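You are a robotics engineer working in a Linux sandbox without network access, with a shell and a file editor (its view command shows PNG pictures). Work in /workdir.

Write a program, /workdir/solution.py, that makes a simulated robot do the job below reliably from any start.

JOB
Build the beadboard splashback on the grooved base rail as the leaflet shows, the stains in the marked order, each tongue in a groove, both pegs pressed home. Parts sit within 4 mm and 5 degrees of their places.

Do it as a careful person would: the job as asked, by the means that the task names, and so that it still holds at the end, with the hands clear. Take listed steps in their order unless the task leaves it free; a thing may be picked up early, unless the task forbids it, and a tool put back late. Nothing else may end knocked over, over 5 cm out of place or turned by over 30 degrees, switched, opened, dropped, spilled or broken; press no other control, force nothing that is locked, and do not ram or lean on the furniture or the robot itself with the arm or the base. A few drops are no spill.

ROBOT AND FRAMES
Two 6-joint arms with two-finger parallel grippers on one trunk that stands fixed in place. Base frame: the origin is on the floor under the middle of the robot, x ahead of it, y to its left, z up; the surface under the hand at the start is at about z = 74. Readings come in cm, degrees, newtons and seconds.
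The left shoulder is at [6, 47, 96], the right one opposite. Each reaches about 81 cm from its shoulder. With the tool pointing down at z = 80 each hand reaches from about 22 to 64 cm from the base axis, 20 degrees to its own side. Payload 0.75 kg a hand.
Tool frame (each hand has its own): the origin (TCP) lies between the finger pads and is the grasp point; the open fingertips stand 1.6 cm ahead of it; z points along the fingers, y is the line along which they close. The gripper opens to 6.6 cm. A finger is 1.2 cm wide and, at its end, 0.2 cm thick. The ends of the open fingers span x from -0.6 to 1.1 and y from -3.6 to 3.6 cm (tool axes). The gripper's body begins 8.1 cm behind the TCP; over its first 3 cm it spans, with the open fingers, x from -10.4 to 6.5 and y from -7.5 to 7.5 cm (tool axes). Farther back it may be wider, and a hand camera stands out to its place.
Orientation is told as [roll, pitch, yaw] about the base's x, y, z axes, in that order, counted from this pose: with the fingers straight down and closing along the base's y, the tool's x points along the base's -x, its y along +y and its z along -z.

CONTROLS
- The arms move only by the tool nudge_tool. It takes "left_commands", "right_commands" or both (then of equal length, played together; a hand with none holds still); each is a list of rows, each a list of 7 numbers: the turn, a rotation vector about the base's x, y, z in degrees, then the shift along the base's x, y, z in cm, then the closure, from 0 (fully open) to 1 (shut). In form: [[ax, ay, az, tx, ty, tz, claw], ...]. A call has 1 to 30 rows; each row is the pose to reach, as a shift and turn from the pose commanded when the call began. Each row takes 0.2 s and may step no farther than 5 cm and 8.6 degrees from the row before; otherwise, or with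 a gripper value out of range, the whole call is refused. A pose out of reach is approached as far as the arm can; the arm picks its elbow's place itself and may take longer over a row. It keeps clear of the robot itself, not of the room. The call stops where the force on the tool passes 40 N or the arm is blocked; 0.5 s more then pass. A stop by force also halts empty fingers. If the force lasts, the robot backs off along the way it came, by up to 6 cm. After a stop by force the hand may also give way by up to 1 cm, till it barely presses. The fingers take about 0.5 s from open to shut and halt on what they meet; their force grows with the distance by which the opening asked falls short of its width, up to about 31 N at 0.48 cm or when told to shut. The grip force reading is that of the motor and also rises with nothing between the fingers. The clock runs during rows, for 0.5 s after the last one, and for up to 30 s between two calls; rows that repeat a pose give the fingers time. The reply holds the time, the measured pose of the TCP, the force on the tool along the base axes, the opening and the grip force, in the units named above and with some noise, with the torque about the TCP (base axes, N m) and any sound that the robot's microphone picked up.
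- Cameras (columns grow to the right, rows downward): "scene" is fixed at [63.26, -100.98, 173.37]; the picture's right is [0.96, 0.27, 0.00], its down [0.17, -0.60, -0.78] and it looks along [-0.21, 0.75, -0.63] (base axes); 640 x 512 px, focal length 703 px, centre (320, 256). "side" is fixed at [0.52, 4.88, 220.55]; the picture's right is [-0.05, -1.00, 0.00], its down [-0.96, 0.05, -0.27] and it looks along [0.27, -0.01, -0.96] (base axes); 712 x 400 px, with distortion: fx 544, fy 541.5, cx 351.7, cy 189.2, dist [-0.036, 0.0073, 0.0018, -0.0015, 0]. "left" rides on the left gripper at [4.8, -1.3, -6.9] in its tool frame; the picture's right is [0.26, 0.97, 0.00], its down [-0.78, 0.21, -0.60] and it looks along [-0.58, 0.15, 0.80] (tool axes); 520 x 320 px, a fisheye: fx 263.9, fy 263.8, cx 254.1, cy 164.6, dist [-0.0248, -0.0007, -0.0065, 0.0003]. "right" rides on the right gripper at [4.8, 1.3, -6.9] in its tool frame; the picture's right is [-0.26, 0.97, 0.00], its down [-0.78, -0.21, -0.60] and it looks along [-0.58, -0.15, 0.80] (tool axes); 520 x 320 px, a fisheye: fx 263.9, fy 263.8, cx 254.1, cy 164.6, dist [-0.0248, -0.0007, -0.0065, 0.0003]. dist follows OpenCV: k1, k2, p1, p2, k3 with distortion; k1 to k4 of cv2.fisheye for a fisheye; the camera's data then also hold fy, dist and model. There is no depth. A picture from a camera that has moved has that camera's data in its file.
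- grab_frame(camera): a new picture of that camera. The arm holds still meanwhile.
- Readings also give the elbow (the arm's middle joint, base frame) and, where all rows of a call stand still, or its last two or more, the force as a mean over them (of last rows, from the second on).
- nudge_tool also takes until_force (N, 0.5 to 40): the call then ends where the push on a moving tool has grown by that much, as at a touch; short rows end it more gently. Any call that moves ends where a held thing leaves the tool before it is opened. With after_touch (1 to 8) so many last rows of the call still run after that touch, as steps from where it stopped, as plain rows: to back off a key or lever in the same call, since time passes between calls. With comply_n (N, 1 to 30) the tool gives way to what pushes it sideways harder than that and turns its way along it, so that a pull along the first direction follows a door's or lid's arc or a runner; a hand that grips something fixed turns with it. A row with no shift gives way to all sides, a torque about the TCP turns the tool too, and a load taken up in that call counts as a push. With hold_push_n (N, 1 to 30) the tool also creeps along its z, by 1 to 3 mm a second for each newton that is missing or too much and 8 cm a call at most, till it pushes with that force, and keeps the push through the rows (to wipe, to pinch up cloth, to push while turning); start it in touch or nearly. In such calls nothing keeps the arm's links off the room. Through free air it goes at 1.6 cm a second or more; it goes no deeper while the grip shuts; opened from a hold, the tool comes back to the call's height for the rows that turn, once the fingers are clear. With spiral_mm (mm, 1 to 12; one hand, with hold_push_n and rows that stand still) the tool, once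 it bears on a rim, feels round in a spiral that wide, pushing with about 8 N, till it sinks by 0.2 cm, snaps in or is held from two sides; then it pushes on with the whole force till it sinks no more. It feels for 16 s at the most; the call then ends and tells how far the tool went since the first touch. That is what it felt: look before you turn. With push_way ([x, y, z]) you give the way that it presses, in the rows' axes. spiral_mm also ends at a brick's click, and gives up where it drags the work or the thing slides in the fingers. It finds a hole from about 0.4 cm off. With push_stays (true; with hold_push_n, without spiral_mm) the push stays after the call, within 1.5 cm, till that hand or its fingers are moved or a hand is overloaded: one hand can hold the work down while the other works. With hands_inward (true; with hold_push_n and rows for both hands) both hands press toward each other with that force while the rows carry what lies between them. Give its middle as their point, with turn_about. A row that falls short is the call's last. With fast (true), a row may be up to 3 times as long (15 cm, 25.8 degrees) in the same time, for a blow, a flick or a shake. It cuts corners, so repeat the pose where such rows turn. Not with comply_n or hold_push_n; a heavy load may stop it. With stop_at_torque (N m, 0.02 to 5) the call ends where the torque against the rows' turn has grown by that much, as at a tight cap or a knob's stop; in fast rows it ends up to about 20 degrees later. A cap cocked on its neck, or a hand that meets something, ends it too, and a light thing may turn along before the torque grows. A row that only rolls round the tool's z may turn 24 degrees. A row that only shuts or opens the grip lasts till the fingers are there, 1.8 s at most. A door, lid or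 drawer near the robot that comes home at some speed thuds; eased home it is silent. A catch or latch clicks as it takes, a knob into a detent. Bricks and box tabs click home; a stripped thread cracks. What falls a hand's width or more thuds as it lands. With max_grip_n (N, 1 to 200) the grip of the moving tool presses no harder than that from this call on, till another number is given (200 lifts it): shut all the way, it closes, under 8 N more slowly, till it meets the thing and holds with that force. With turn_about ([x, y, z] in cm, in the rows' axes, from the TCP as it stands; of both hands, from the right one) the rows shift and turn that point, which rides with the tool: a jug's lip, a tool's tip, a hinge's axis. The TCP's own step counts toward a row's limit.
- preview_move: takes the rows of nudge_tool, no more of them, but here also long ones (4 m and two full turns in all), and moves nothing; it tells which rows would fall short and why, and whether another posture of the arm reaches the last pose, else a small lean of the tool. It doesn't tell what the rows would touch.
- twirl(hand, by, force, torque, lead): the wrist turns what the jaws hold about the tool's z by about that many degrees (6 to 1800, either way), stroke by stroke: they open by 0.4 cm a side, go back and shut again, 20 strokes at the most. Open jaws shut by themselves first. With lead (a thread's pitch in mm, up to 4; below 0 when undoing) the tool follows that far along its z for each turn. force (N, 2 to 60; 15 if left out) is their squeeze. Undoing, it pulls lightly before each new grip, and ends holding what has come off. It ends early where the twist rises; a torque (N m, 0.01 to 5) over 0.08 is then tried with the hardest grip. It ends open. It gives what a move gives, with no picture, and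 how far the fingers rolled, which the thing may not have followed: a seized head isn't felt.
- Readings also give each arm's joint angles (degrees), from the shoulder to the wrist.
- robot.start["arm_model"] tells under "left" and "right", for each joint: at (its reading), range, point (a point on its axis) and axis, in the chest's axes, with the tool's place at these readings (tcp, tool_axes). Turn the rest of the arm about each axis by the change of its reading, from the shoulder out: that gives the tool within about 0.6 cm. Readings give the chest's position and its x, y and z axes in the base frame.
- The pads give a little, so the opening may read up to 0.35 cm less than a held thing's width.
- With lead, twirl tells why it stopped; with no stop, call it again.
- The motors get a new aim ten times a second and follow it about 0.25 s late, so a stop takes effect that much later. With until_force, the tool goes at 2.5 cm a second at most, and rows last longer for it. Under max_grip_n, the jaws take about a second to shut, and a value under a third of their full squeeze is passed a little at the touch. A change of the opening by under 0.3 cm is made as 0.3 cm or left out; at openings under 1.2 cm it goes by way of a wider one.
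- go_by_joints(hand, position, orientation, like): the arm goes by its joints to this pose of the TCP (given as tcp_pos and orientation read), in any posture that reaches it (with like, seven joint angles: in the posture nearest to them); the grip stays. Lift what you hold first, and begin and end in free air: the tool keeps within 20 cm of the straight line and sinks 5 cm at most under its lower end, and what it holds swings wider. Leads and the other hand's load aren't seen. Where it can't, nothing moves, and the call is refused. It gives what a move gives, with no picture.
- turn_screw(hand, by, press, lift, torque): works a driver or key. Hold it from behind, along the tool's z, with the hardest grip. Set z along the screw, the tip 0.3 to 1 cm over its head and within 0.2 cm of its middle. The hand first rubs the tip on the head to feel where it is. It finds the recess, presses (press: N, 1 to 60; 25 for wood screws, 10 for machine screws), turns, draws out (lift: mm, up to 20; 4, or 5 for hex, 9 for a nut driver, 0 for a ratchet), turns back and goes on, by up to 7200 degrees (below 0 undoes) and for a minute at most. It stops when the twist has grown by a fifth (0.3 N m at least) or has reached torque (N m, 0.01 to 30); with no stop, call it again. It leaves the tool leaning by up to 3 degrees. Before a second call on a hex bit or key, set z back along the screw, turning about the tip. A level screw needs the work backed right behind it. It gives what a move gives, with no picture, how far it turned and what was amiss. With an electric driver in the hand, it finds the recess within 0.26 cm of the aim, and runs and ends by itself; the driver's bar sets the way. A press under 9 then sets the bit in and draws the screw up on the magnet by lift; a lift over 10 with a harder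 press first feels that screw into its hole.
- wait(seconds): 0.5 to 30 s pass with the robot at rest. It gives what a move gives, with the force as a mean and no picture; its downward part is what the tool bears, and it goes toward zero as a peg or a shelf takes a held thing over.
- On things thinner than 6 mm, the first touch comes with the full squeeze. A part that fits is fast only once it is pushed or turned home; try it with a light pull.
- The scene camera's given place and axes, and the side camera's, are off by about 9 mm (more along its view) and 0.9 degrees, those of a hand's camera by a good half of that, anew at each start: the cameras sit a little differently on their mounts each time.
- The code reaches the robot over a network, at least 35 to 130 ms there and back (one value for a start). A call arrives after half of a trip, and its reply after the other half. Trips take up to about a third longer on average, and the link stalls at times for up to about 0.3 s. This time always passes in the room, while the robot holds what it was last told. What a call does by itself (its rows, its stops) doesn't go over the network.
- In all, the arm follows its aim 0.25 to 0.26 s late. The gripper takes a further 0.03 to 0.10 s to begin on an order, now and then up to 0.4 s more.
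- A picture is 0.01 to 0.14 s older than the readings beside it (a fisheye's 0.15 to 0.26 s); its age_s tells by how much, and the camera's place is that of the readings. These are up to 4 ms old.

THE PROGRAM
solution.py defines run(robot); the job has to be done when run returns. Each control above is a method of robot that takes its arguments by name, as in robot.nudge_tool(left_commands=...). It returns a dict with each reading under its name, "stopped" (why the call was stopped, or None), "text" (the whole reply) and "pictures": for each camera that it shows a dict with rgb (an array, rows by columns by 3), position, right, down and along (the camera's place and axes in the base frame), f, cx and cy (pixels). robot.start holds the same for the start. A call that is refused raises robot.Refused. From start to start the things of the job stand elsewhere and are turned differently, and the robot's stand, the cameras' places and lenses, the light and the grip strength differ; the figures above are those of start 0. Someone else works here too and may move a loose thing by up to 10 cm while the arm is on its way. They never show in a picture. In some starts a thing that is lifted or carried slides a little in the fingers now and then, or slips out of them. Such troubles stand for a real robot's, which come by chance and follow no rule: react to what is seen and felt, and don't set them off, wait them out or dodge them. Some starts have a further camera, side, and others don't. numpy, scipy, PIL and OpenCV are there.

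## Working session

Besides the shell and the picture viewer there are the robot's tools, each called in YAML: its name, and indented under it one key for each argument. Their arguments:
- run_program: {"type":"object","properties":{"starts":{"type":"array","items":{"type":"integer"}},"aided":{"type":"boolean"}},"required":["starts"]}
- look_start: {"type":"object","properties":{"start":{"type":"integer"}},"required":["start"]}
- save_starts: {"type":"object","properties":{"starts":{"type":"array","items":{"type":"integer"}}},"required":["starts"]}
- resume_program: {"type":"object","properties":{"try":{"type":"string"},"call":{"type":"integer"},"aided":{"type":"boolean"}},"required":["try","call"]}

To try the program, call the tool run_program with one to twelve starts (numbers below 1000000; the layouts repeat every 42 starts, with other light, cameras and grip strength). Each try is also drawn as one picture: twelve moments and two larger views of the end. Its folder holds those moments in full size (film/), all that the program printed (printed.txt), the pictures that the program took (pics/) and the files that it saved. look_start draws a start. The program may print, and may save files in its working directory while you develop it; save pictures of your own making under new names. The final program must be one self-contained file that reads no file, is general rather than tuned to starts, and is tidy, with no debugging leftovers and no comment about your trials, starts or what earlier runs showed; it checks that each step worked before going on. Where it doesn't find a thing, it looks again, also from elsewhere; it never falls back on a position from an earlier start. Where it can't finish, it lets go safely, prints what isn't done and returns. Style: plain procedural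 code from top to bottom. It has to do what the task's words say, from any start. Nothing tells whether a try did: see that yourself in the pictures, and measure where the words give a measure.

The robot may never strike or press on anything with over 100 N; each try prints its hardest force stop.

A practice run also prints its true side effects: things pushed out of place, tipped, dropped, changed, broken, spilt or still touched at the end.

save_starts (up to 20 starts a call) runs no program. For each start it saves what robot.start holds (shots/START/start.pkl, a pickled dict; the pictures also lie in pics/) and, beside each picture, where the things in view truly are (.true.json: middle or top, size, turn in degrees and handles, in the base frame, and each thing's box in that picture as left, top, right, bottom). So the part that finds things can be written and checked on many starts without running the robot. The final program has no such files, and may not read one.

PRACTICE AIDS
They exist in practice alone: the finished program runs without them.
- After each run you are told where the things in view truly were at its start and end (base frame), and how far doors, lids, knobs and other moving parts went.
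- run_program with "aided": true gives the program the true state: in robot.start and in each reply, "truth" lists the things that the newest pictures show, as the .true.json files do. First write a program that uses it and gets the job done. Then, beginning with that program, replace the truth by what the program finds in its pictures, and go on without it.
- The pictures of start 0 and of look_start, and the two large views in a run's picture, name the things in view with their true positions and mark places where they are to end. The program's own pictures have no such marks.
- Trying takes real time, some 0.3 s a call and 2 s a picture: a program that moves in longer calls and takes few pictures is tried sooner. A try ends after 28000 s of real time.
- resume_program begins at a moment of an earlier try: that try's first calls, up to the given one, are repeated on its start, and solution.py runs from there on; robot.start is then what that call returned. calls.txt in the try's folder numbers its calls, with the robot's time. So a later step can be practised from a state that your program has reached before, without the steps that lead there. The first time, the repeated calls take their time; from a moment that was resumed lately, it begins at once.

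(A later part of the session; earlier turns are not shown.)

View /workdir/v/m.png

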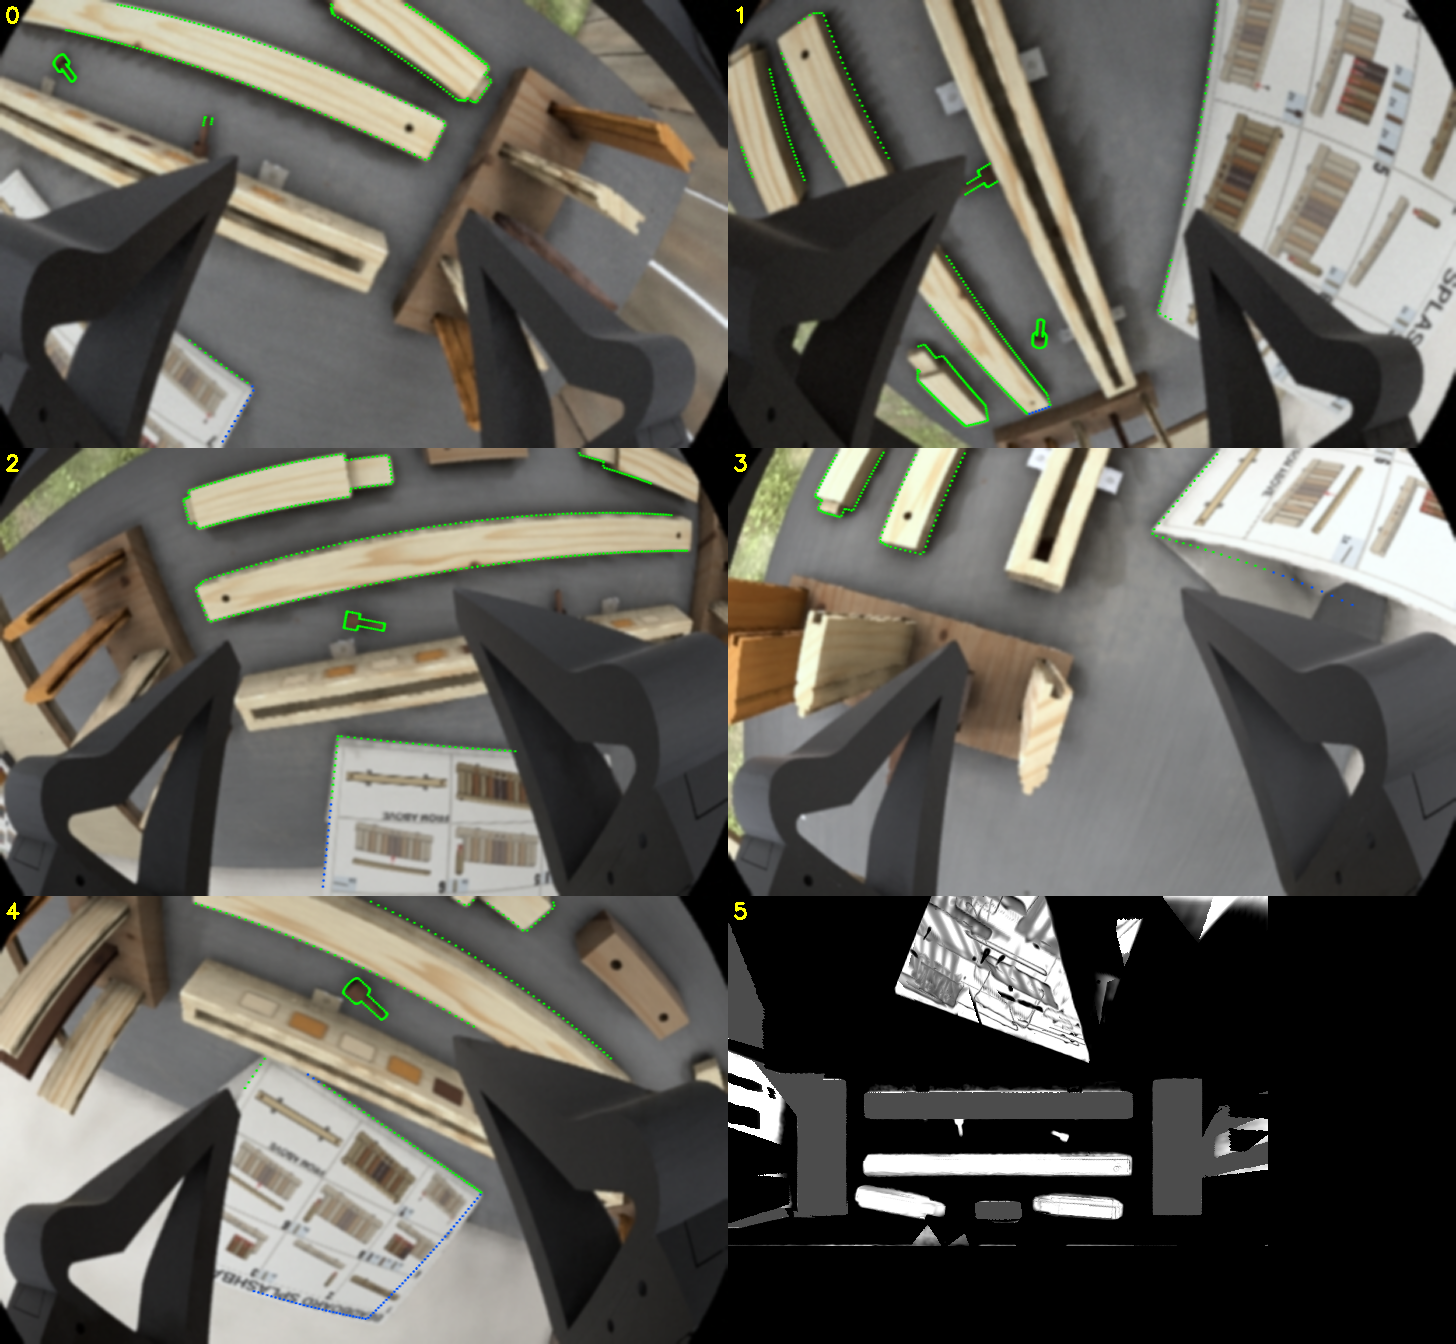

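```bash
cd /workdir; wc -l src/*.py dev/*.py; cat src/p1_geometry.py src/p2_arms.py src/p3_things.py
```

```text
    84 src/p1_geometry.py
    94 src/p2_arms.py
    76 src/p3_things.py
   210 src/p4_vision.py
   155 src/p5_calib.py
   199 src/p6_motion.py
    95 src/p7_look.py
   120 src/p8_find.py
   116 src/p9_plan.py
    99 src/pa_handle.py
    35 dev/ba1.py
    40 dev/ba2.py
    37 dev/common.py
    54 dev/exp1.py
    53 dev/exp2.py
    51 dev/exp3.py
    21 dev/exp4.py
    31 dev/exp5.py
    41 dev/exp6.py
    37 dev/exp7.py
    18 dev/exp8.py
    56 dev/exp9.py
    70 dev/fing.py
    89 dev/hooks.py
    26 dev/kin0.py
    31 dev/lib0.py
    34 dev/lib1.py
    14 dev/sheet.py
    21 dev/t1.py
    10 dev/t10.py
    19 dev/t11.py
    12 dev/t12.py
    12 dev/t13.py
    20 dev/t14.py
    14 dev/t15.py
    17 dev/t16.py
    12 dev/t17.py
    27 dev/t2.py
     9 dev/t3.py
    12 dev/t4.py
    18 dev/t5.py
    23 dev/t6.py
    32 dev/t7.py
    26 dev/t8.py
     9 dev/t9.py
   109 dev/trk0.py
     7 dev/v.py
    35 dev/vis0.py
  2430 total
"""Builds the beadboard splashback with two arms. Lengths are in cm, angles in radians."""
import time
from types import SimpleNamespace as Record

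import cv2
import numpy as np
from numpy.linalg import inv, norm
from scipy.spatial.transform import Rotation

DEG = np.pi / 180
TABLE = 74.0
UP = np.array([0.0, 0.0, 1.0])

state = Record()


class GiveUp(Exception):
    """Raised with the reason why the job cannot be finished."""


# ---------------------------------------------------------------- poses

def pose(turn=None, at=(0, 0, 0)):
    T = np.eye(4)
    T[:3, 3] = at
    if turn is not None:
        T[:3, :3] = turn
    return T


def shift(x=0.0, y=0.0, z=0.0):
    return pose(at=(x, y, z))


def spin(axis, angle):
    """Turn about a coordinate axis; takes an array of angles too."""
    angle = np.asarray(angle, float)
    T = np.broadcast_to(np.eye(4), angle.shape + (4, 4)).copy()
    i, j = (axis + 1) % 3, (axis + 2) % 3
    T[..., i, i] = T[..., j, j] = np.cos(angle)
    T[..., j, i] = np.sin(angle)
    T[..., i, j] = -T[..., j, i]
    return T


def twist(v):
    """Pose from a shift and a rotation vector."""
    return pose(Rotation.from_rotvec(v[3:]).as_matrix(), v[:3])


def untwist(T):
    return np.r_[T[:3, 3], Rotation.from_matrix(T[:3, :3]).as_rotvec()]


def gap(A, B):
    """Shift and rotation vector from pose B to pose A, in the base's axes."""
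    return np.r_[A[:3, 3] - B[:3, 3], Rotation.from_matrix(A[:3, :3] @ B[:3, :3].T).as_rotvec()]


def nudged(T, v):
    """Pose T shifted and turned about its own origin, in the base's axes."""
    return pose(Rotation.from_rotvec(v[3:]).as_matrix() @ T[:3, :3], T[:3, 3] + v[:3])


def apply(T, points):
    return np.asarray(points, float) @ np.swapaxes(T[..., :3, :3], -1, -2) + (
        T[:3, 3] if T.ndim == 2 else T[..., None, :3, 3])


def unit(v):
    return v / (norm(v, axis=-1, keepdims=True) + 1e-12)


def grid(*axes):
    return np.stack(np.meshgrid(*axes, indexing="ij"), -1).reshape(-1, len(axes)).astype(float)


def between(A, B, step=1.0, turn=4 * DEG):
    """Poses on the straight line from A to B, both included."""
    v = gap(B, A)
    n = int(max(1, np.ceil(norm(v[:3]) / step), np.ceil(norm(v[3:]) / turn)))
    return np.array([nudged(A, v * k / n) for k in range(n + 1)])


# ---------------------------------------------------------------- arms

REAL_JOINTS = [0, 1, 3, 4, 5, 6]
JOINT_LOW = np.array([-120, -70, 24, -160, 14, -168]) * DEG
JOINT_HIGH = np.array([120, 68, 165, 160, 118, 168]) * DEG
SAG = np.array([0, -0.15, -0.17, -0.55, -0.45, 0])
FRICTION = np.array([0.25, 0.2, 0.45, 0.12, 0.12, 0.28])
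OPENING = 6.6


def make_arm(start, name):
    model = start["arm_model"][name]
    points = np.array(model["point"]) + start["chest position"]
    side = 1 if name == "left" else -1
    upper = points[3] - points[1]
    arm = Record(name=name, side=side, shoulder=points[1], signs=np.array([-side, 1, 1, -side, 1, -side]),
                 upper=norm(upper), fore=norm(points[5] - points[3]),
                 crank=np.arctan2(norm(upper[:2]), upper[2]) - model["at"][1] * DEG,
                 hand=norm(np.add(model["tcp"], start["chest position"]) - points[5]),
                 opening=OPENING, held=None, grip=None, slack=np.zeros(6))
    take_reading(arm, start)
    arm.aim, arm.command = arm.joints, arm.joints + lag(arm, arm.joints, arm.slack)
    return arm


def take_reading(arm, reply):
    turn = Rotation.from_euler("xyz", reply[arm.name + "_orientation"], degrees=True).as_matrix()
    rough = np.array(reply[arm.name + "_joint angles"])[REAL_JOINTS] * DEG * arm.signs
    tool = pose(turn @ np.diag([-1.0, 1.0, -1.0]), reply[arm.name + "_tcp_pos"])
    J = jacobian(arm, rough)
    weights = np.r_[1, 1, 1, 20, 20, 20][:, None] ** 2
    arm.joints = rough + np.linalg.solve(J.T @ (weights * J) + 20 * np.eye(6),
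                                         J.T @ (weights[:, 0] * gap(tool, links(arm, rough)[-1])))
    arm.width = reply[arm.name + "_width"]
    arm.wrench = np.r_[reply[arm.name + "_contact_force"], np.multiply(reply[arm.name + "_moment"], 100)]


def links(arm, u):
    """Frames at the six joints and the tool, for joint angles u (an array of them too)."""
    waist = shift(*arm.shoulder) @ spin(2, u[..., 0])
    upper = waist @ spin(1, u[..., 1])
    fore = upper @ shift(arm.upper * np.sin(arm.crank), 0, arm.upper * np.cos(arm.crank)) @ spin(1, u[..., 2])
    roll = fore @ shift(z=arm.fore) @ spin(2, u[..., 3])
    wrist = roll @ spin(1, u[..., 4])
    flange = wrist @ spin(2, u[..., 5])
    return waist, upper, fore, roll, wrist, flange, flange @ shift(z=arm.hand)


def jacobian(arm, u):
    frames = links(arm, u)
    axes = np.stack([F[..., :3, k] for F, k in zip(frames, (2, 1, 1, 2, 1, 2))], -2)
    origins = np.stack([F[..., :3, 3] for F in frames[:6]], -2)
    return np.swapaxes(np.concatenate([np.cross(axes, frames[6][..., None, :3, 3] - origins), axes], -1), -1, -2)


def joints_for(arm, T):
    """Joint angles that put the tool at T (an array of poses too); NaN where there are none."""
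    w = T[..., :3, 3] - arm.hand * T[..., :3, 2] - arm.shoulder
    cosine = ((w ** 2).sum(-1) - arm.upper ** 2 - arm.fore ** 2) / (2 * arm.upper * arm.fore)
    bend = np.arccos(np.where(abs(cosine) < 1, cosine, np.nan))
    waist = np.arctan2(w[..., 1], w[..., 0])
    lift = (np.arctan2(norm(w[..., :2], axis=-1), w[..., 2]) - arm.crank
            - np.arctan2(arm.fore * np.sin(bend), arm.upper + arm.fore * np.cos(bend)))
    elbow = bend + arm.crank
    W = np.swapaxes(spin(2, waist) @ spin(1, lift + elbow), -1, -2) @ T
    return np.stack([waist, lift, elbow, np.arctan2(W[..., 1, 2], W[..., 0, 2]),
                     np.arccos(np.clip(W[..., 2, 2], -1, 1)), np.arctan2(W[..., 2, 1], -W[..., 2, 0])], -1)


def strain(u):
    """Near zero in the middle of the joints' ranges, growing toward their ends, infinite beyond them."""
    spare = np.nan_to_num(np.minimum(u - JOINT_LOW, JOINT_HIGH - u), nan=-1)
    return np.where(spare.min(-1) > 0, np.exp(-abs(spare) / (10 * DEG)).sum(-1), np.inf)


def gravity_torque(arm, u, load=0.0):
    """Torque of the arm's weight about each joint, in N m."""
    frames = links(arm, u)
    masses = ((1, (2, 0, 20), 0.8), (2, (0, 0, 17), 0.73), (4, (0, 0, 4), 0.12),
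              (5, (-1.5, 0, 10), 0.65), (6, (0, 0, 0), load))
    torque = np.zeros(u.shape)
    for link, centre, mass in masses:
        at = frames[link][..., :3, :3] @ np.array(centre, float) + frames[link][..., :3, 3]
        for j, k in list(enumerate((2, 1, 1, 2, 1, 2)))[:link + 1]:
            torque[..., j] -= 0.0981 * mass * np.cross(frames[j][..., :3, k], at - frames[j][..., :3, 3])[..., 2]
    return torque


def lag(arm, u, slack):
    """How far the command must lead the joints; slack (-1 to 1) tells which way each joint last moved."""
    torque = gravity_torque(arm, u)
    return (SAG * torque + slack * (FRICTION + [0, 0.075, 0, 0, 0, 0] * abs(torque))) * DEG


# ---------------------------------------------------------------- things
# The panel's frame: origin under the middle of the rail, x the way the panel grows (left to right),
# y away from the robot, z up. A part's own frame lies like the panel's when the part is in its place.

RAIL_TOP = 4.3
SLOT_FLOOR = 2.6
PANEL_TOP = 18.6
POST_X = 23.9
PITCH = 4.4
BOARD_COUNT = 10
RACK_SLOTS = [(x + 2.4 * (i % 2), -19.7 + 5.6 * i) for x in (-36.5, 34.5) for i in range(5)]


def rectangle(x0, x1, y0, y1):
    return [(x0, y0), (x1, y0), (x1, y1), (x0, y1)]


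def circle(radius):
    return [(radius * np.cos(a), radius * np.sin(a)) for a in np.arange(16) * np.pi / 8]


def make_shape(prisms, boxes, spacing=0.35):
    """Samples along the edges of upright prisms (point, direction, two face normals), and solid boxes."""
    samples = []
    for profile, low, high in prisms:
        corners = np.c_[np.array(profile, float), np.zeros(len(profile))]
        sides = np.roll(corners, -1, 0) - corners
        normals = unit(np.cross(sides, UP))
        for k, corner in enumerate(corners):
            edges = [(corner + low * UP, sides[k], normals[k], -UP), (corner + high * UP, sides[k], normals[k], UP)]
            if np.cross(sides[k - 1], sides[k])[2] > 0:
                edges.append((corner + low * UP, (high - low) * UP, normals[k - 1], normals[k]))
            for start, run, first, second in edges:
                n = max(1, round(norm(run) / spacing))
                samples += [(start + run * (i + 0.5) / n, run / n, first, second) for i in range(n)]
    boxes = np.array(boxes, float).reshape(-1, 3, 2).transpose(0, 2, 1)
    skin = [grid(*[np.linspace(a, b, 2 + int((b - a) / 1.1)) for a, b in box.T]) for box in boxes]
    return Record(samples=np.array(samples), boxes=boxes, skin=np.concatenate(skin))


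def block_shape(boxes, spacing=0.35):
    return make_shape([(rectangle(*b[:4]), b[4], b[5]) for b in boxes], boxes, spacing)


POST_BOXES = [(-1.8, 1.8, -1.3, 1.3, -5.35, 7.85), (-1.22, 1.22, -0.55, 0.55, -8.85, -5.35),
              (-1.2, 1.2, -0.6, 0.6, 7.85, 8.85)]
BOARD_HALF = [(-1.9, -0.24), (-2.4, -0.24), (-2.4, -0.6), (1.5, -0.6), (1.95, -0.38), (1.95, -0.2), (2.4, -0.19)]
SHAPES = {
    "fixture": block_shape([(-26.5, 26.5, -2.2, 2.2, 0, RAIL_TOP), (-39.9, -30.7, -21.7, 4.7, 0, 3),
                            (31.1, 40.3, -21.7, 4.7, 0, 3), (-4.2, 4.2, -22.4, -19.6, 0, 2.8)], 0.6),
    "board": make_shape([(BOARD_HALF + [(x, -y) for x, y in BOARD_HALF[::-1]], -8, 8)],
                        [(-2.4, 1.6, -0.6, 0.6, -8, 8), (1.6, 2.4, -0.19, 0.19, -8, 8)]),
    "tongued post": block_shape(POST_BOXES + [(1.8, 2.2, -0.19, 0.19, -5.35, 7.85)]),
    "grooved post": block_shape(POST_BOXES),
    "cap": block_shape([(-26.5, 26.5, -1.8, 1.8, -1.1, 1.1)], 0.5),
    "leaflet": block_shape([(-21, 21, 0, 0.4, 0, 32.5)], 0.8),
    "peg": make_shape([(circle(0.8), 0.7, 1.9), (circle(0.35), -1.8, 0.7)],
                      [(-0.56, 0.56, -0.56, 0.56, 0.7, 1.9), (-0.25, 0.25, -0.25, 0.25, -1.9, 0.7)], 0.2),
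}


def add_thing(kind, T, where):
    """Enters a thing in the picture of the world; where is "fixed", "rack", "table", "hand" or "panel"."""
    thing = Record(kind=kind, shape=SHAPES[kind], T=T, where=where, stain=None)
    state.things.append(thing)
    return thing


def in_panel(x, y=0.0, z=0.0):
    return state.fixture.T @ shift(x, y, z)


def board_x(index):
    return 1.8 - POST_X + 2.4 + PITCH * index
```

```bash
cd /workdir; cat src/p4_vision.py src/p5_calib.py
```

```text
# ---------------------------------------------------------------- pictures

def project(lens, points):
    """Pixels of points given in the camera's frame."""
    x, y, z = points[..., 0], points[..., 1], points[..., 2]
    k = lens.get("dist")
    if lens.get("model") == "fisheye":
        radius = np.hypot(x, y) + 1e-9
        angle = np.minimum(np.arctan2(radius, z), 1.5)
        scale = angle * np.polyval([*k[3::-1], 1], angle ** 2) / radius
        x, y = x * scale, y * scale
    else:
        x, y = x / np.maximum(z, 1), y / np.maximum(z, 1)
        if k is not None:
            r2 = np.minimum(x * x + y * y, 2)
            scale = np.polyval([k[4], k[1], k[0], 1], r2)
            x, y = (x * scale + 2 * k[2] * x * y + k[3] * (r2 + 2 * x * x),
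                    y * scale + 2 * k[3] * x * y + k[2] * (r2 + 2 * y * y))
    return np.stack([lens["f"] * x + lens["cx"], lens.get("fy", lens["f"]) * y + lens["cy"]], -1)


def pixels(shot, points):
    return project(shot.lens, (points - shot.T[:3, 3]) @ shot.T[:3, :3])


def sample(image, uv):
    """Bilinear values of a picture at pixels uv; zero outside it."""
    flat = uv.reshape(-1, 2).astype(np.float32)
    padded = np.pad(flat, ((0, 512 - len(flat) % 512), (0, 0))).reshape(-1, 512, 2)
    values = cv2.remap(image, padded, None, cv2.INTER_LINEAR).reshape((-1,) + image.shape[2:])
    return values[:len(flat)].reshape(uv.shape[:-1] + image.shape[2:])


def grey_gains(rgb):
    """Channel gains that make the picture's commonest tint, that of the table, neutral."""
    small = cv2.resize(rgb.astype(np.float32), None, fx=0.25, fy=0.25, interpolation=cv2.INTER_AREA).reshape(-1, 3)
    small = small[(small.min(1) > 35) & (small.max(1) < 170)]
    tints = np.log(small[:, [0, 2]] / small[:, [1]])
    centre = np.zeros(2)
    for width in (0.12, 0.08, 0.05, 0.04, 0.03, 0.03):
        weights = np.exp(-((tints - centre) ** 2).sum(1) / (2 * width ** 2)) + 1e-9
        centre = weights @ tints / weights.sum()
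    return np.exp([-centre[0], 0, -centre[1]]).astype(np.float32)


def make_shot(picture, gains):
    """A picture with its camera's pose, colour features, and how much each pixel looks like wood or unlike the table."""
    turn = Rotation.from_matrix(np.array([picture["right"], picture["down"], picture["along"]]).T).as_matrix()
    rgb = picture["rgb"].astype(np.float32) * gains
    soft = cv2.GaussianBlur(rgb, (0, 0), 1.0)
    warmth = (soft[..., 0] - soft[..., 2]) / (soft.sum(2) + 40)
    mix = np.array([[1 / 3, 1 / 3, 1 / 3], [1.5, 0, -1.5], [-0.5, 1, -0.5]], np.float32)
    usable = np.zeros(warmth.shape, np.uint8)
    usable[3:-3, 3:-3] = 1
    if picture.get("model") == "fisheye":
        rows, columns = np.indices(warmth.shape)
        usable[np.hypot(columns - picture["cx"], rows - picture["cy"]) > 0.96 * picture["f"]] = 0
    shot = Record(lens={k: v for k, v in picture.items() if k != "rgb"}, T=pose(turn, picture["position"]),
                  rgb=soft, features=cv2.GaussianBlur(rgb, (0, 0), 0.6) @ mix.T,
                  wood=np.clip((warmth - 0.02) / 0.05, 0, 1), usable=usable)
    spots = grid(np.arange(32, 66, 1.5), np.arange(-45, 45, 1.5), [TABLE])
    uv = pixels(shot, spots[in_view(shot, spots)])
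    greys = sample(soft.mean(2), uv)[sample(shot.wood, uv) < 0.2]
    level = np.median(greys) if len(greys) > 40 else 110.0
    bright = (soft.mean(2) - min(1.4 * level, 0.55 * level + 115)) / min(0.3 * level, 0.3 * (255 - level))
    shot.solid = np.maximum(shot.wood, np.clip(bright, 0, 1)).astype(np.float32)
    return shot


def solids(things):
    """All boxes of these things: inverse poses, centres, half sizes."""
    boxes = [(inv(t.T), box.mean(0), (box[1] - box[0]) / 2) for t in things for box in t.shape.boxes]
    return [np.array(column) for column in zip(*boxes)]


def first_hit(origin, rays, things):
    """How far along each ray (in lengths of the ray) the first of the things is met; infinite if none."""
    if not things:
        return np.full(len(rays), np.inf)
    inverses, centres, halves = solids(things)
    start = (inverses[:, :3, :3] @ origin + inverses[:, :3, 3] - centres)[..., None]
    way = inverses[:, :3, :3] @ rays.T + 1e-9
    middle, half = -start / way, halves[..., None] / abs(way)
    near, far = (middle - half).max(1), (middle + half).min(1)
    return np.where((near < far) & (near > 0), near, np.inf).min(0)


def in_view(shot, points):
    uv = pixels(shot, points)
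    return (sample(shot.usable, uv) > 0) & ((points - shot.T[:3, 3]) @ shot.T[:3, 2] > 1)


def outline(shot, thing):
    """The visible points of a thing's outline: place, pixel, outward normal, whether the table is behind, weight."""
    eye = shot.T[:3, 3]
    S = thing.shape.samples @ thing.T[:3, :3].T
    S[:, 0] += thing.T[:3, 3]
    facing = np.einsum("nij,nj->ni", S[:, 2:], eye - S[:, 0]) > 0
    S = S[facing[:, 0] != facing[:, 1]]
    S = S[in_view(shot, S[:, 0])]
    points, runs = S[:, 0], S[:, 1]
    outward = unit(np.cross(runs, points - eye))
    outward *= np.sign((outward * (S[:, 2] + S[:, 3])).sum(1))[:, None]
    uv = pixels(shot, points)
    along = (pixels(shot, points + 0.1 * runs) - uv) * 10
    normals = unit(along[:, ::-1] * [1, -1])
    normals *= np.sign(((pixels(shot, points + 0.05 * outward) - uv) * normals).sum(1))[:, None]
    distance = norm(points - eye, axis=1)
    others = [t for t in state.things if t is not thing] + [thing]
    clear = first_hit(eye, points + 0.07 * unit(S[:, 2] + S[:, 3]) - eye, others) > 1 - 0.02 / distance
    clear &= norm(along, axis=1) * distance / shot.lens["f"] > 0.15 * norm(runs, axis=1)
    beside = points + outward * (2.5 * distance / shot.lens["f"])[:, None] - eye
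    clear &= np.isinf(first_hit(eye, beside, [thing])) | (thing.kind == "fixture")
    ground = apply(inv(state.fixture.T), eye + beside * ((TABLE - eye[2]) / np.minimum(beside[:, 2], -1e-6))[:, None])
    plain = np.isinf(first_hit(eye, beside, others)) & (abs(ground[:, 0]) < 48) & (abs(ground[:, 1] + 2) < 24)
    weights = np.minimum(norm(along, axis=1) / 4, 1)
    return points[clear], uv[clear], normals[clear], plain[clear], weights[clear]


def edge_profiles(shot, uv, normals, plain, offsets):
    """Along each normal: the picture's gradient, and how much it looks like a thing's outline (0 to 1)."""
    line = uv[:, None] + offsets[None, :, None] * normals[:, None]
    across, along = normals[:, None], normals[:, None, ::-1] * [1, -1]
    change = sum(sample(shot.features, line - across / 2 + k * along) -
                 sample(shot.features, line + across / 2 + k * along) for k in (-0.8, 0.8)) / 2
    gradient = norm(change, axis=2)
    solid, wood = (np.clip(1.6 * (sample(image, line - 2.5 * across) - sample(image, line + 2.5 * across)), 0, 1)
                   for image in (shot.solid, shot.wood))
    likeness = gradient ** 2 / (gradient ** 2 + 50) * np.where(plain[:, None], solid, 0.3 + 0.5 * wood)
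    return gradient, likeness * sample(shot.usable, line)


def edge_rows(shot, points, uv, normals, centre):
    """How far each outline point moves along its normal, in pixels, for a small shift and turn about centre."""
    slope = np.stack([((pixels(shot, points + 0.01 * e) - uv) * normals).sum(1) / 0.01 for e in np.eye(3)], 1)
    return np.c_[slope, np.cross(points - centre, slope)]


def best_guess(rows, likeness, weights, offsets, mean, covariance):
    """The shift and turn, drawn about mean, that lays the outline best on the edges."""
    random = np.random.default_rng(len(rows))
    step = offsets[1] - offsets[0]
    centre, spread, stiffness = mean, covariance, inv(covariance)
    for _ in range(7):
        blur = max(1.0, 0.25 * np.sqrt(np.mean(((rows @ spread) * rows).sum(1))))
        table = cv2.GaussianBlur(likeness.astype(np.float32), (0, 0), blur / step, sigmaY=0.01,
                                 borderType=cv2.BORDER_CONSTANT) * (weights * blur)[:, None]
        guesses = centre + random.normal(size=(700, 6)) @ np.linalg.cholesky(spread).T
        columns = np.clip(np.rint((guesses @ rows.T - offsets[0]) / step), 0, len(offsets) - 1).astype(int)
        scores = table[np.arange(len(rows)), columns].sum(1)
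        scores -= 0.004 * weights.sum() * (((guesses - mean) @ stiffness) * (guesses - mean)).sum(1)
        best = guesses[np.argsort(-scores)[:35]]
        centre, spread = best.mean(0), 0.9 * np.cov(best.T) + 0.1 * spread
    return centre


def fit_outline(shots, thing, mover, covariance):
    """Moves mover (the thing, or the shot's camera) until the thing's outline lies on the pictures' edges.

    Returns the share of the outline that found an edge, its length, and the normal equations of the edges.
    """
    sign = 1 if mover is thing else -1
    expected, stiffness = mover.T.copy(), inv(covariance)
    result = Record(share=0.0, length=0.0, H=np.zeros((6, 6)), g=np.zeros(6))
    for stage, reach in enumerate((None, None, 4.0, 2.5, 2.0)):
        seen = [(shot, *outline(shot, thing)) for shot in shots]
        seen = [entry for entry in seen if len(entry[1])]
        if sum(len(entry[1]) for entry in seen) < 8:
            return result
        rows = sign * np.concatenate([edge_rows(s, P, uv, n, mover.T[:3, 3]) for s, P, uv, n, _, _ in seen])
        weights = np.concatenate([entry[5] for entry in seen])
        if reach is None:
            spread = covariance * (1.0, 0.15)[stage]
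            doubt = np.sqrt(np.mean(((rows @ spread) * rows).sum(1)))
            if doubt < 1.2:
                continue
            offsets = np.linspace(-1, 1, 81) * min(3.5 * doubt + 3, 70)
        else:
            offsets = np.arange(-reach - 0.5, reach + 0.6, 0.5)
        profiles = [edge_profiles(s, uv, n, plain, offsets) for s, _, uv, n, plain, _ in seen]
        gradient, likeness = (np.concatenate(column) for column in zip(*profiles))
        if reach is None:
            mover.T = nudged(mover.T, best_guess(rows, likeness, weights, offsets, np.zeros(6), spread))
            continue
        peaks = (gradient[:, 1:-1] >= gradient[:, :-2]) & (gradient[:, 1:-1] > gradient[:, 2:])
        merit = peaks * likeness[:, 1:-1] * np.sqrt(gradient[:, 1:-1]) * np.exp(-(offsets[1:-1] / reach) ** 2)
        index, column = np.arange(len(rows)), merit.argmax(1) + 1
        before, peak, after = (gradient[index, column + k] for k in (-1, 0, 1))
        found = offsets[column] + np.clip(0.25 * (before - after) / np.minimum(before - 2 * peak + after, -1e-6), -1, 1)
        trust = likeness[index, column] * (merit.max(1) > 0)
        move, away = np.zeros(6), gap(mover.T, expected)
        for _ in range(5):
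            misses = rows @ move - found
            pull = weights * trust / (1 + (misses / (0.3 * reach)) ** 2) ** 2 / 0.7 ** 2
            result.H = rows.T @ (rows * pull[:, None])
            move -= np.linalg.solve(result.H + stiffness, rows.T @ (pull * misses) + stiffness @ (away + move))
        mover.T = nudged(mover.T, move)
        misses = rows @ move - found
        result.g = rows.T @ (pull * misses)
        result.length = weights.sum()
        result.share = weights[(abs(misses) < 1) & (trust > 0.12)].sum() / result.length
    return result


def spread_of(T, shifts, turns):
    """Covariance in the base's axes from standard deviations (cm, degrees) along the axes of T."""
    axes = np.kron(np.eye(2), T[:3, :3])
    return axes @ np.diag(np.r_[shifts, np.multiply(turns, DEG)] ** 2) @ axes.T


# ---------------------------------------------------------------- where the hands truly are
# Each arm has a list of corrections, fitted to its camera's pictures of the rail and the racks:
# base (6), camera mount (6), and for each joint an offset, a give under gravity and two waves.

CORRECTION_DOUBT = np.r_[1.6, 1.6, 0.4, np.array([0.3, 0.3, 1.2]) * DEG, 0.35, 0.35, 0.6, np.full(3, 0.25 * DEG),
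                         np.array([1, 1.5, 1.5, 2, 2, 2]) * DEG, np.array([0.01, 0.15, 0.15, 1, 1, 0.01]) * DEG,
                         np.full(12, 0.4 * DEG)]
PICTURE_NOISE = np.diag(np.r_[np.full(3, 0.04), np.full(3, 0.09 * DEG)] ** 2)


def joint_errors(arm, u, corrections):
    offset, give, sine, cosine = corrections[12:].reshape(4, 6)
    return offset + give * gravity_torque(arm, u) + sine * np.sin(u) + cosine * np.cos(u)


def base_error(arm, corrections):
    return shift(*arm.shoulder) @ twist(corrections[:6]) @ shift(*-arm.shoulder)


def true_links(arm, u, corrections=None):
    corrections = arm.corrections if corrections is None else corrections
    base = base_error(arm, corrections)
    return [base @ frame for frame in links(arm, u + joint_errors(arm, u, corrections))]


def tool_pose(arm):
    return true_links(arm, arm.joints)[-1]


def camera_mount(arm, corrections=None):
    return arm.mount @ twist((arm.corrections if corrections is None else corrections)[6:12])


def solve(arm, T):
    """Joint readings at which the tool is truly at T."""
    goal = joints_for(arm, inv(base_error(arm, arm.corrections)) @ T)
    return goal - joint_errors(arm, goal - joint_errors(arm, goal, arm.corrections), arm.corrections)


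def camera_slopes(arm, u):
    """Camera poses for an array of joint readings, and their change with each correction."""
    def cameras(corrections):
        return true_links(arm, u, corrections)[-1] @ camera_mount(arm, corrections)

    now = cameras(arm.corrections)
    moved = np.stack([cameras(arm.corrections + 1e-5 * e) for e in np.eye(len(arm.corrections))], 1)
    turn = moved[..., :3, :3] @ np.swapaxes(now[:, None, :3, :3], -1, -2)
    slopes = np.concatenate([moved[..., :3, 3] - now[:, None, :3, 3], turn[..., [2, 0, 1], [1, 2, 0]]], -1)
    return now, np.swapaxes(slopes, 1, 2) / 1e-5


def calibrate(arm):
    """Fits the arm's corrections to all its sightings so far."""
    for _ in range(3 if len(arm.sightings) < 6 else 1):
        H = np.diag(CORRECTION_DOUBT ** -2.0)
        g = H @ arm.corrections
        H[6:12, 6:12] += arm.finger_fit.H
        g[6:12] += arm.finger_fit.H @ (arm.corrections[6:12] - arm.finger_fit.mount)
        poses, slopes = camera_slopes(arm, np.array([s.joints for s in arm.sightings]))
        for sighting, T, J in zip(arm.sightings, poses, slopes):
            miss = gap(T, sighting.T)
            weight = 1 if sighting is arm.sightings[-1] else 1 / (1 + miss @ sighting.H @ miss / 60)
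            H += weight * J.T @ sighting.H @ J
            g += weight * J.T @ (sighting.H @ miss + sighting.g)
        arm.covariance = inv(H)
        arm.corrections = arm.corrections - arm.covariance @ g


def register(arm, shot):
    """Finds the camera's true pose from the rail and the racks, and learns from it."""
    poses, slopes = camera_slopes(arm, arm.joints[None])
    shot.T = poses[0]
    fit = fit_outline([shot], state.fixture, shot, slopes[0] @ arm.covariance @ slopes[0].T + 2 * PICTURE_NOISE)
    shot.share = fit.share
    if fit.share < 0.45 or fit.length < 25:
        shot.T = poses[0]
        return False
    soften = inv(np.eye(6) + fit.H @ PICTURE_NOISE)
    arm.sightings.append(Record(joints=arm.joints, T=shot.T, H=soften @ fit.H, g=soften @ fit.g))
    calibrate(arm)
    return True


FINGER_LINES = [((0.87, 0.24, 1.6), (1.7, 1.96, -2.5), np.linspace(0.06, 0.85, 24)),
                ((0.6, 0, 1.6), (-0.11, 0, 1.6), np.linspace(0.25, 0.75, 5)),
                ((-0.11, 0, 1.6), (-1.58, 0.41, -2.5), np.linspace(0.06, 0.95, 24))]


def fit_fingers(arm, shots):
    """Finds how the camera sits on the hand from the dark, open fingers in its pictures."""
    grey = np.mean([shot.features[..., 0] for shot in shots], 0)
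    light = np.mean([np.log(shot.features[..., 0] + 25) for shot in shots], 0)
    view = Record(lens=shots[0].lens, T=arm.mount)
    lines = np.array([(np.add(a, f * np.subtract(b, a)), np.subtract(b, a), (0.2, 0.65, -0.45))
                      for a, b, fractions in FINGER_LINES for f in fractions])
    lines[:, [0, 2], 1] += OPENING / 2
    points, runs, middles = np.concatenate([lines, lines * [1, -1, 1]]).transpose(1, 0, 2)

    def seen():
        uv = pixels(view, points)
        normals = unit((pixels(view, points + 0.01 * runs) - uv)[:, ::-1] * [1, -1])
        return uv, normals * np.sign(((uv - pixels(view, middles)) * normals).sum(1))[:, None]

    steps = np.arange(-1.3, 1.31, 0.1)
    guesses = grid(steps, steps, np.arange(-2, 2.1, 0.2))
    uv, normals = project(view.lens, apply(inv(view.T), points) - guesses[:, None]), seen()[1]
    soft = cv2.GaussianBlur(light, (0, 0), 1.2)
    inside, outside = sample(soft, uv - 2.5 * normals), sample(soft, uv + 2.5 * normals)
    scores = (np.clip(outside - inside, -0.3, 0.3) * (inside > 1) * (outside > 1)).sum(1)
    mount = np.r_[guesses[np.argmax(scores - 0.3 * (guesses ** 2).sum(1))], 0, 0, 0]
    stiffness = np.diag(CORRECTION_DOUBT[6:12] ** -2.0)
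    for reach in (6, 4, 3, 2, 2, 2):
        view.T = arm.mount @ twist(mount)
        uv, normals = seen()
        offsets = np.arange(-reach - 1, reach + 1.1, 0.5)
        line = uv[:, None] + offsets[None, :, None] * normals[:, None]
        rise, slope = (sample(im, line[:, 2:]) - sample(im, line[:, :-2]) for im in (light, grey))
        index, column = np.arange(len(uv)), rise[:, 1:-1].argmax(1) + 1
        before, peak, after = (slope[index, column + k] for k in (-1, 0, 1))
        found = offsets[column + 1] + np.clip(0.25 * (before - after) / np.minimum(before - 2 * peak + after, -1e-6), -1, 1)
        rows = -edge_rows(view, points, uv, normals, view.T[:3, 3]) @ np.kron(np.eye(2), view.T[:3, :3])
        pull = np.clip(rise[index, column] / 0.1, 0, 1) ** 2 * (uv[:, 1] < len(grey) - 8)
        pull = pull / (1 + (found / (0.4 * reach)) ** 2) ** 2
        H = rows.T @ (rows * pull[:, None])
        mount = mount + np.linalg.solve(H + stiffness, rows.T @ (pull * found) - stiffness @ mount)
    H = inv(np.eye(6) + H @ np.diag(np.r_[np.full(3, 0.04), np.full(3, 0.3 * DEG)] ** 2)) @ H
    return Record(mount=mount, H=H, share=np.mean(abs(found) < 1))


def begin_calibration(arm, picture):
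    arm.gains = grey_gains(picture["rgb"])
    arm.mount = inv(links(arm, arm.joints)[-1]) @ make_shot(picture, arm.gains).T
    arm.corrections = np.zeros(len(CORRECTION_DOUBT))
    arm.covariance = np.diag(CORRECTION_DOUBT ** 2)
    arm.finger_fit = Record(mount=np.zeros(6), H=np.zeros((6, 6)))
    arm.sightings = []


FINGER_SECTIONS = ((1.7, (-0.3, 0.95), (0, 0.3)), (-2.5, (-1.65, 1.8), (0, 2.05)),
                   (-3.6, (-2.3, 2.3), (-0.2, 3.6)), (-5.5, (-3.6, 2.8), (-0.2, 4.2)), (-8, (-6, 2), (-0.2, 5)))


def mask_fingers(arm, shot):
    """Marks the pixels that the hand's own fingers cover as unusable."""
    into_camera = inv(camera_mount(arm))
    cover = np.zeros_like(shot.usable)
    for side in (-1, 1):
        rings = [grid(xs, side * (arm.width / 2 + np.array(ys)), [z]) for z, xs, ys in FINGER_SECTIONS]
        for a, b in zip(rings, rings[1:]):
            corners = np.concatenate([a + (b - a) * f for f in (0, 0.33, 0.67, 1)])
            uv = project(shot.lens, apply(into_camera, corners)).round().astype(np.int32)
            cv2.fillConvexPoly(cover, cv2.convexHull(uv), 1)
    shot.usable[cv2.dilate(cover, np.ones((7, 7), np.uint8)) > 0] = 0
```

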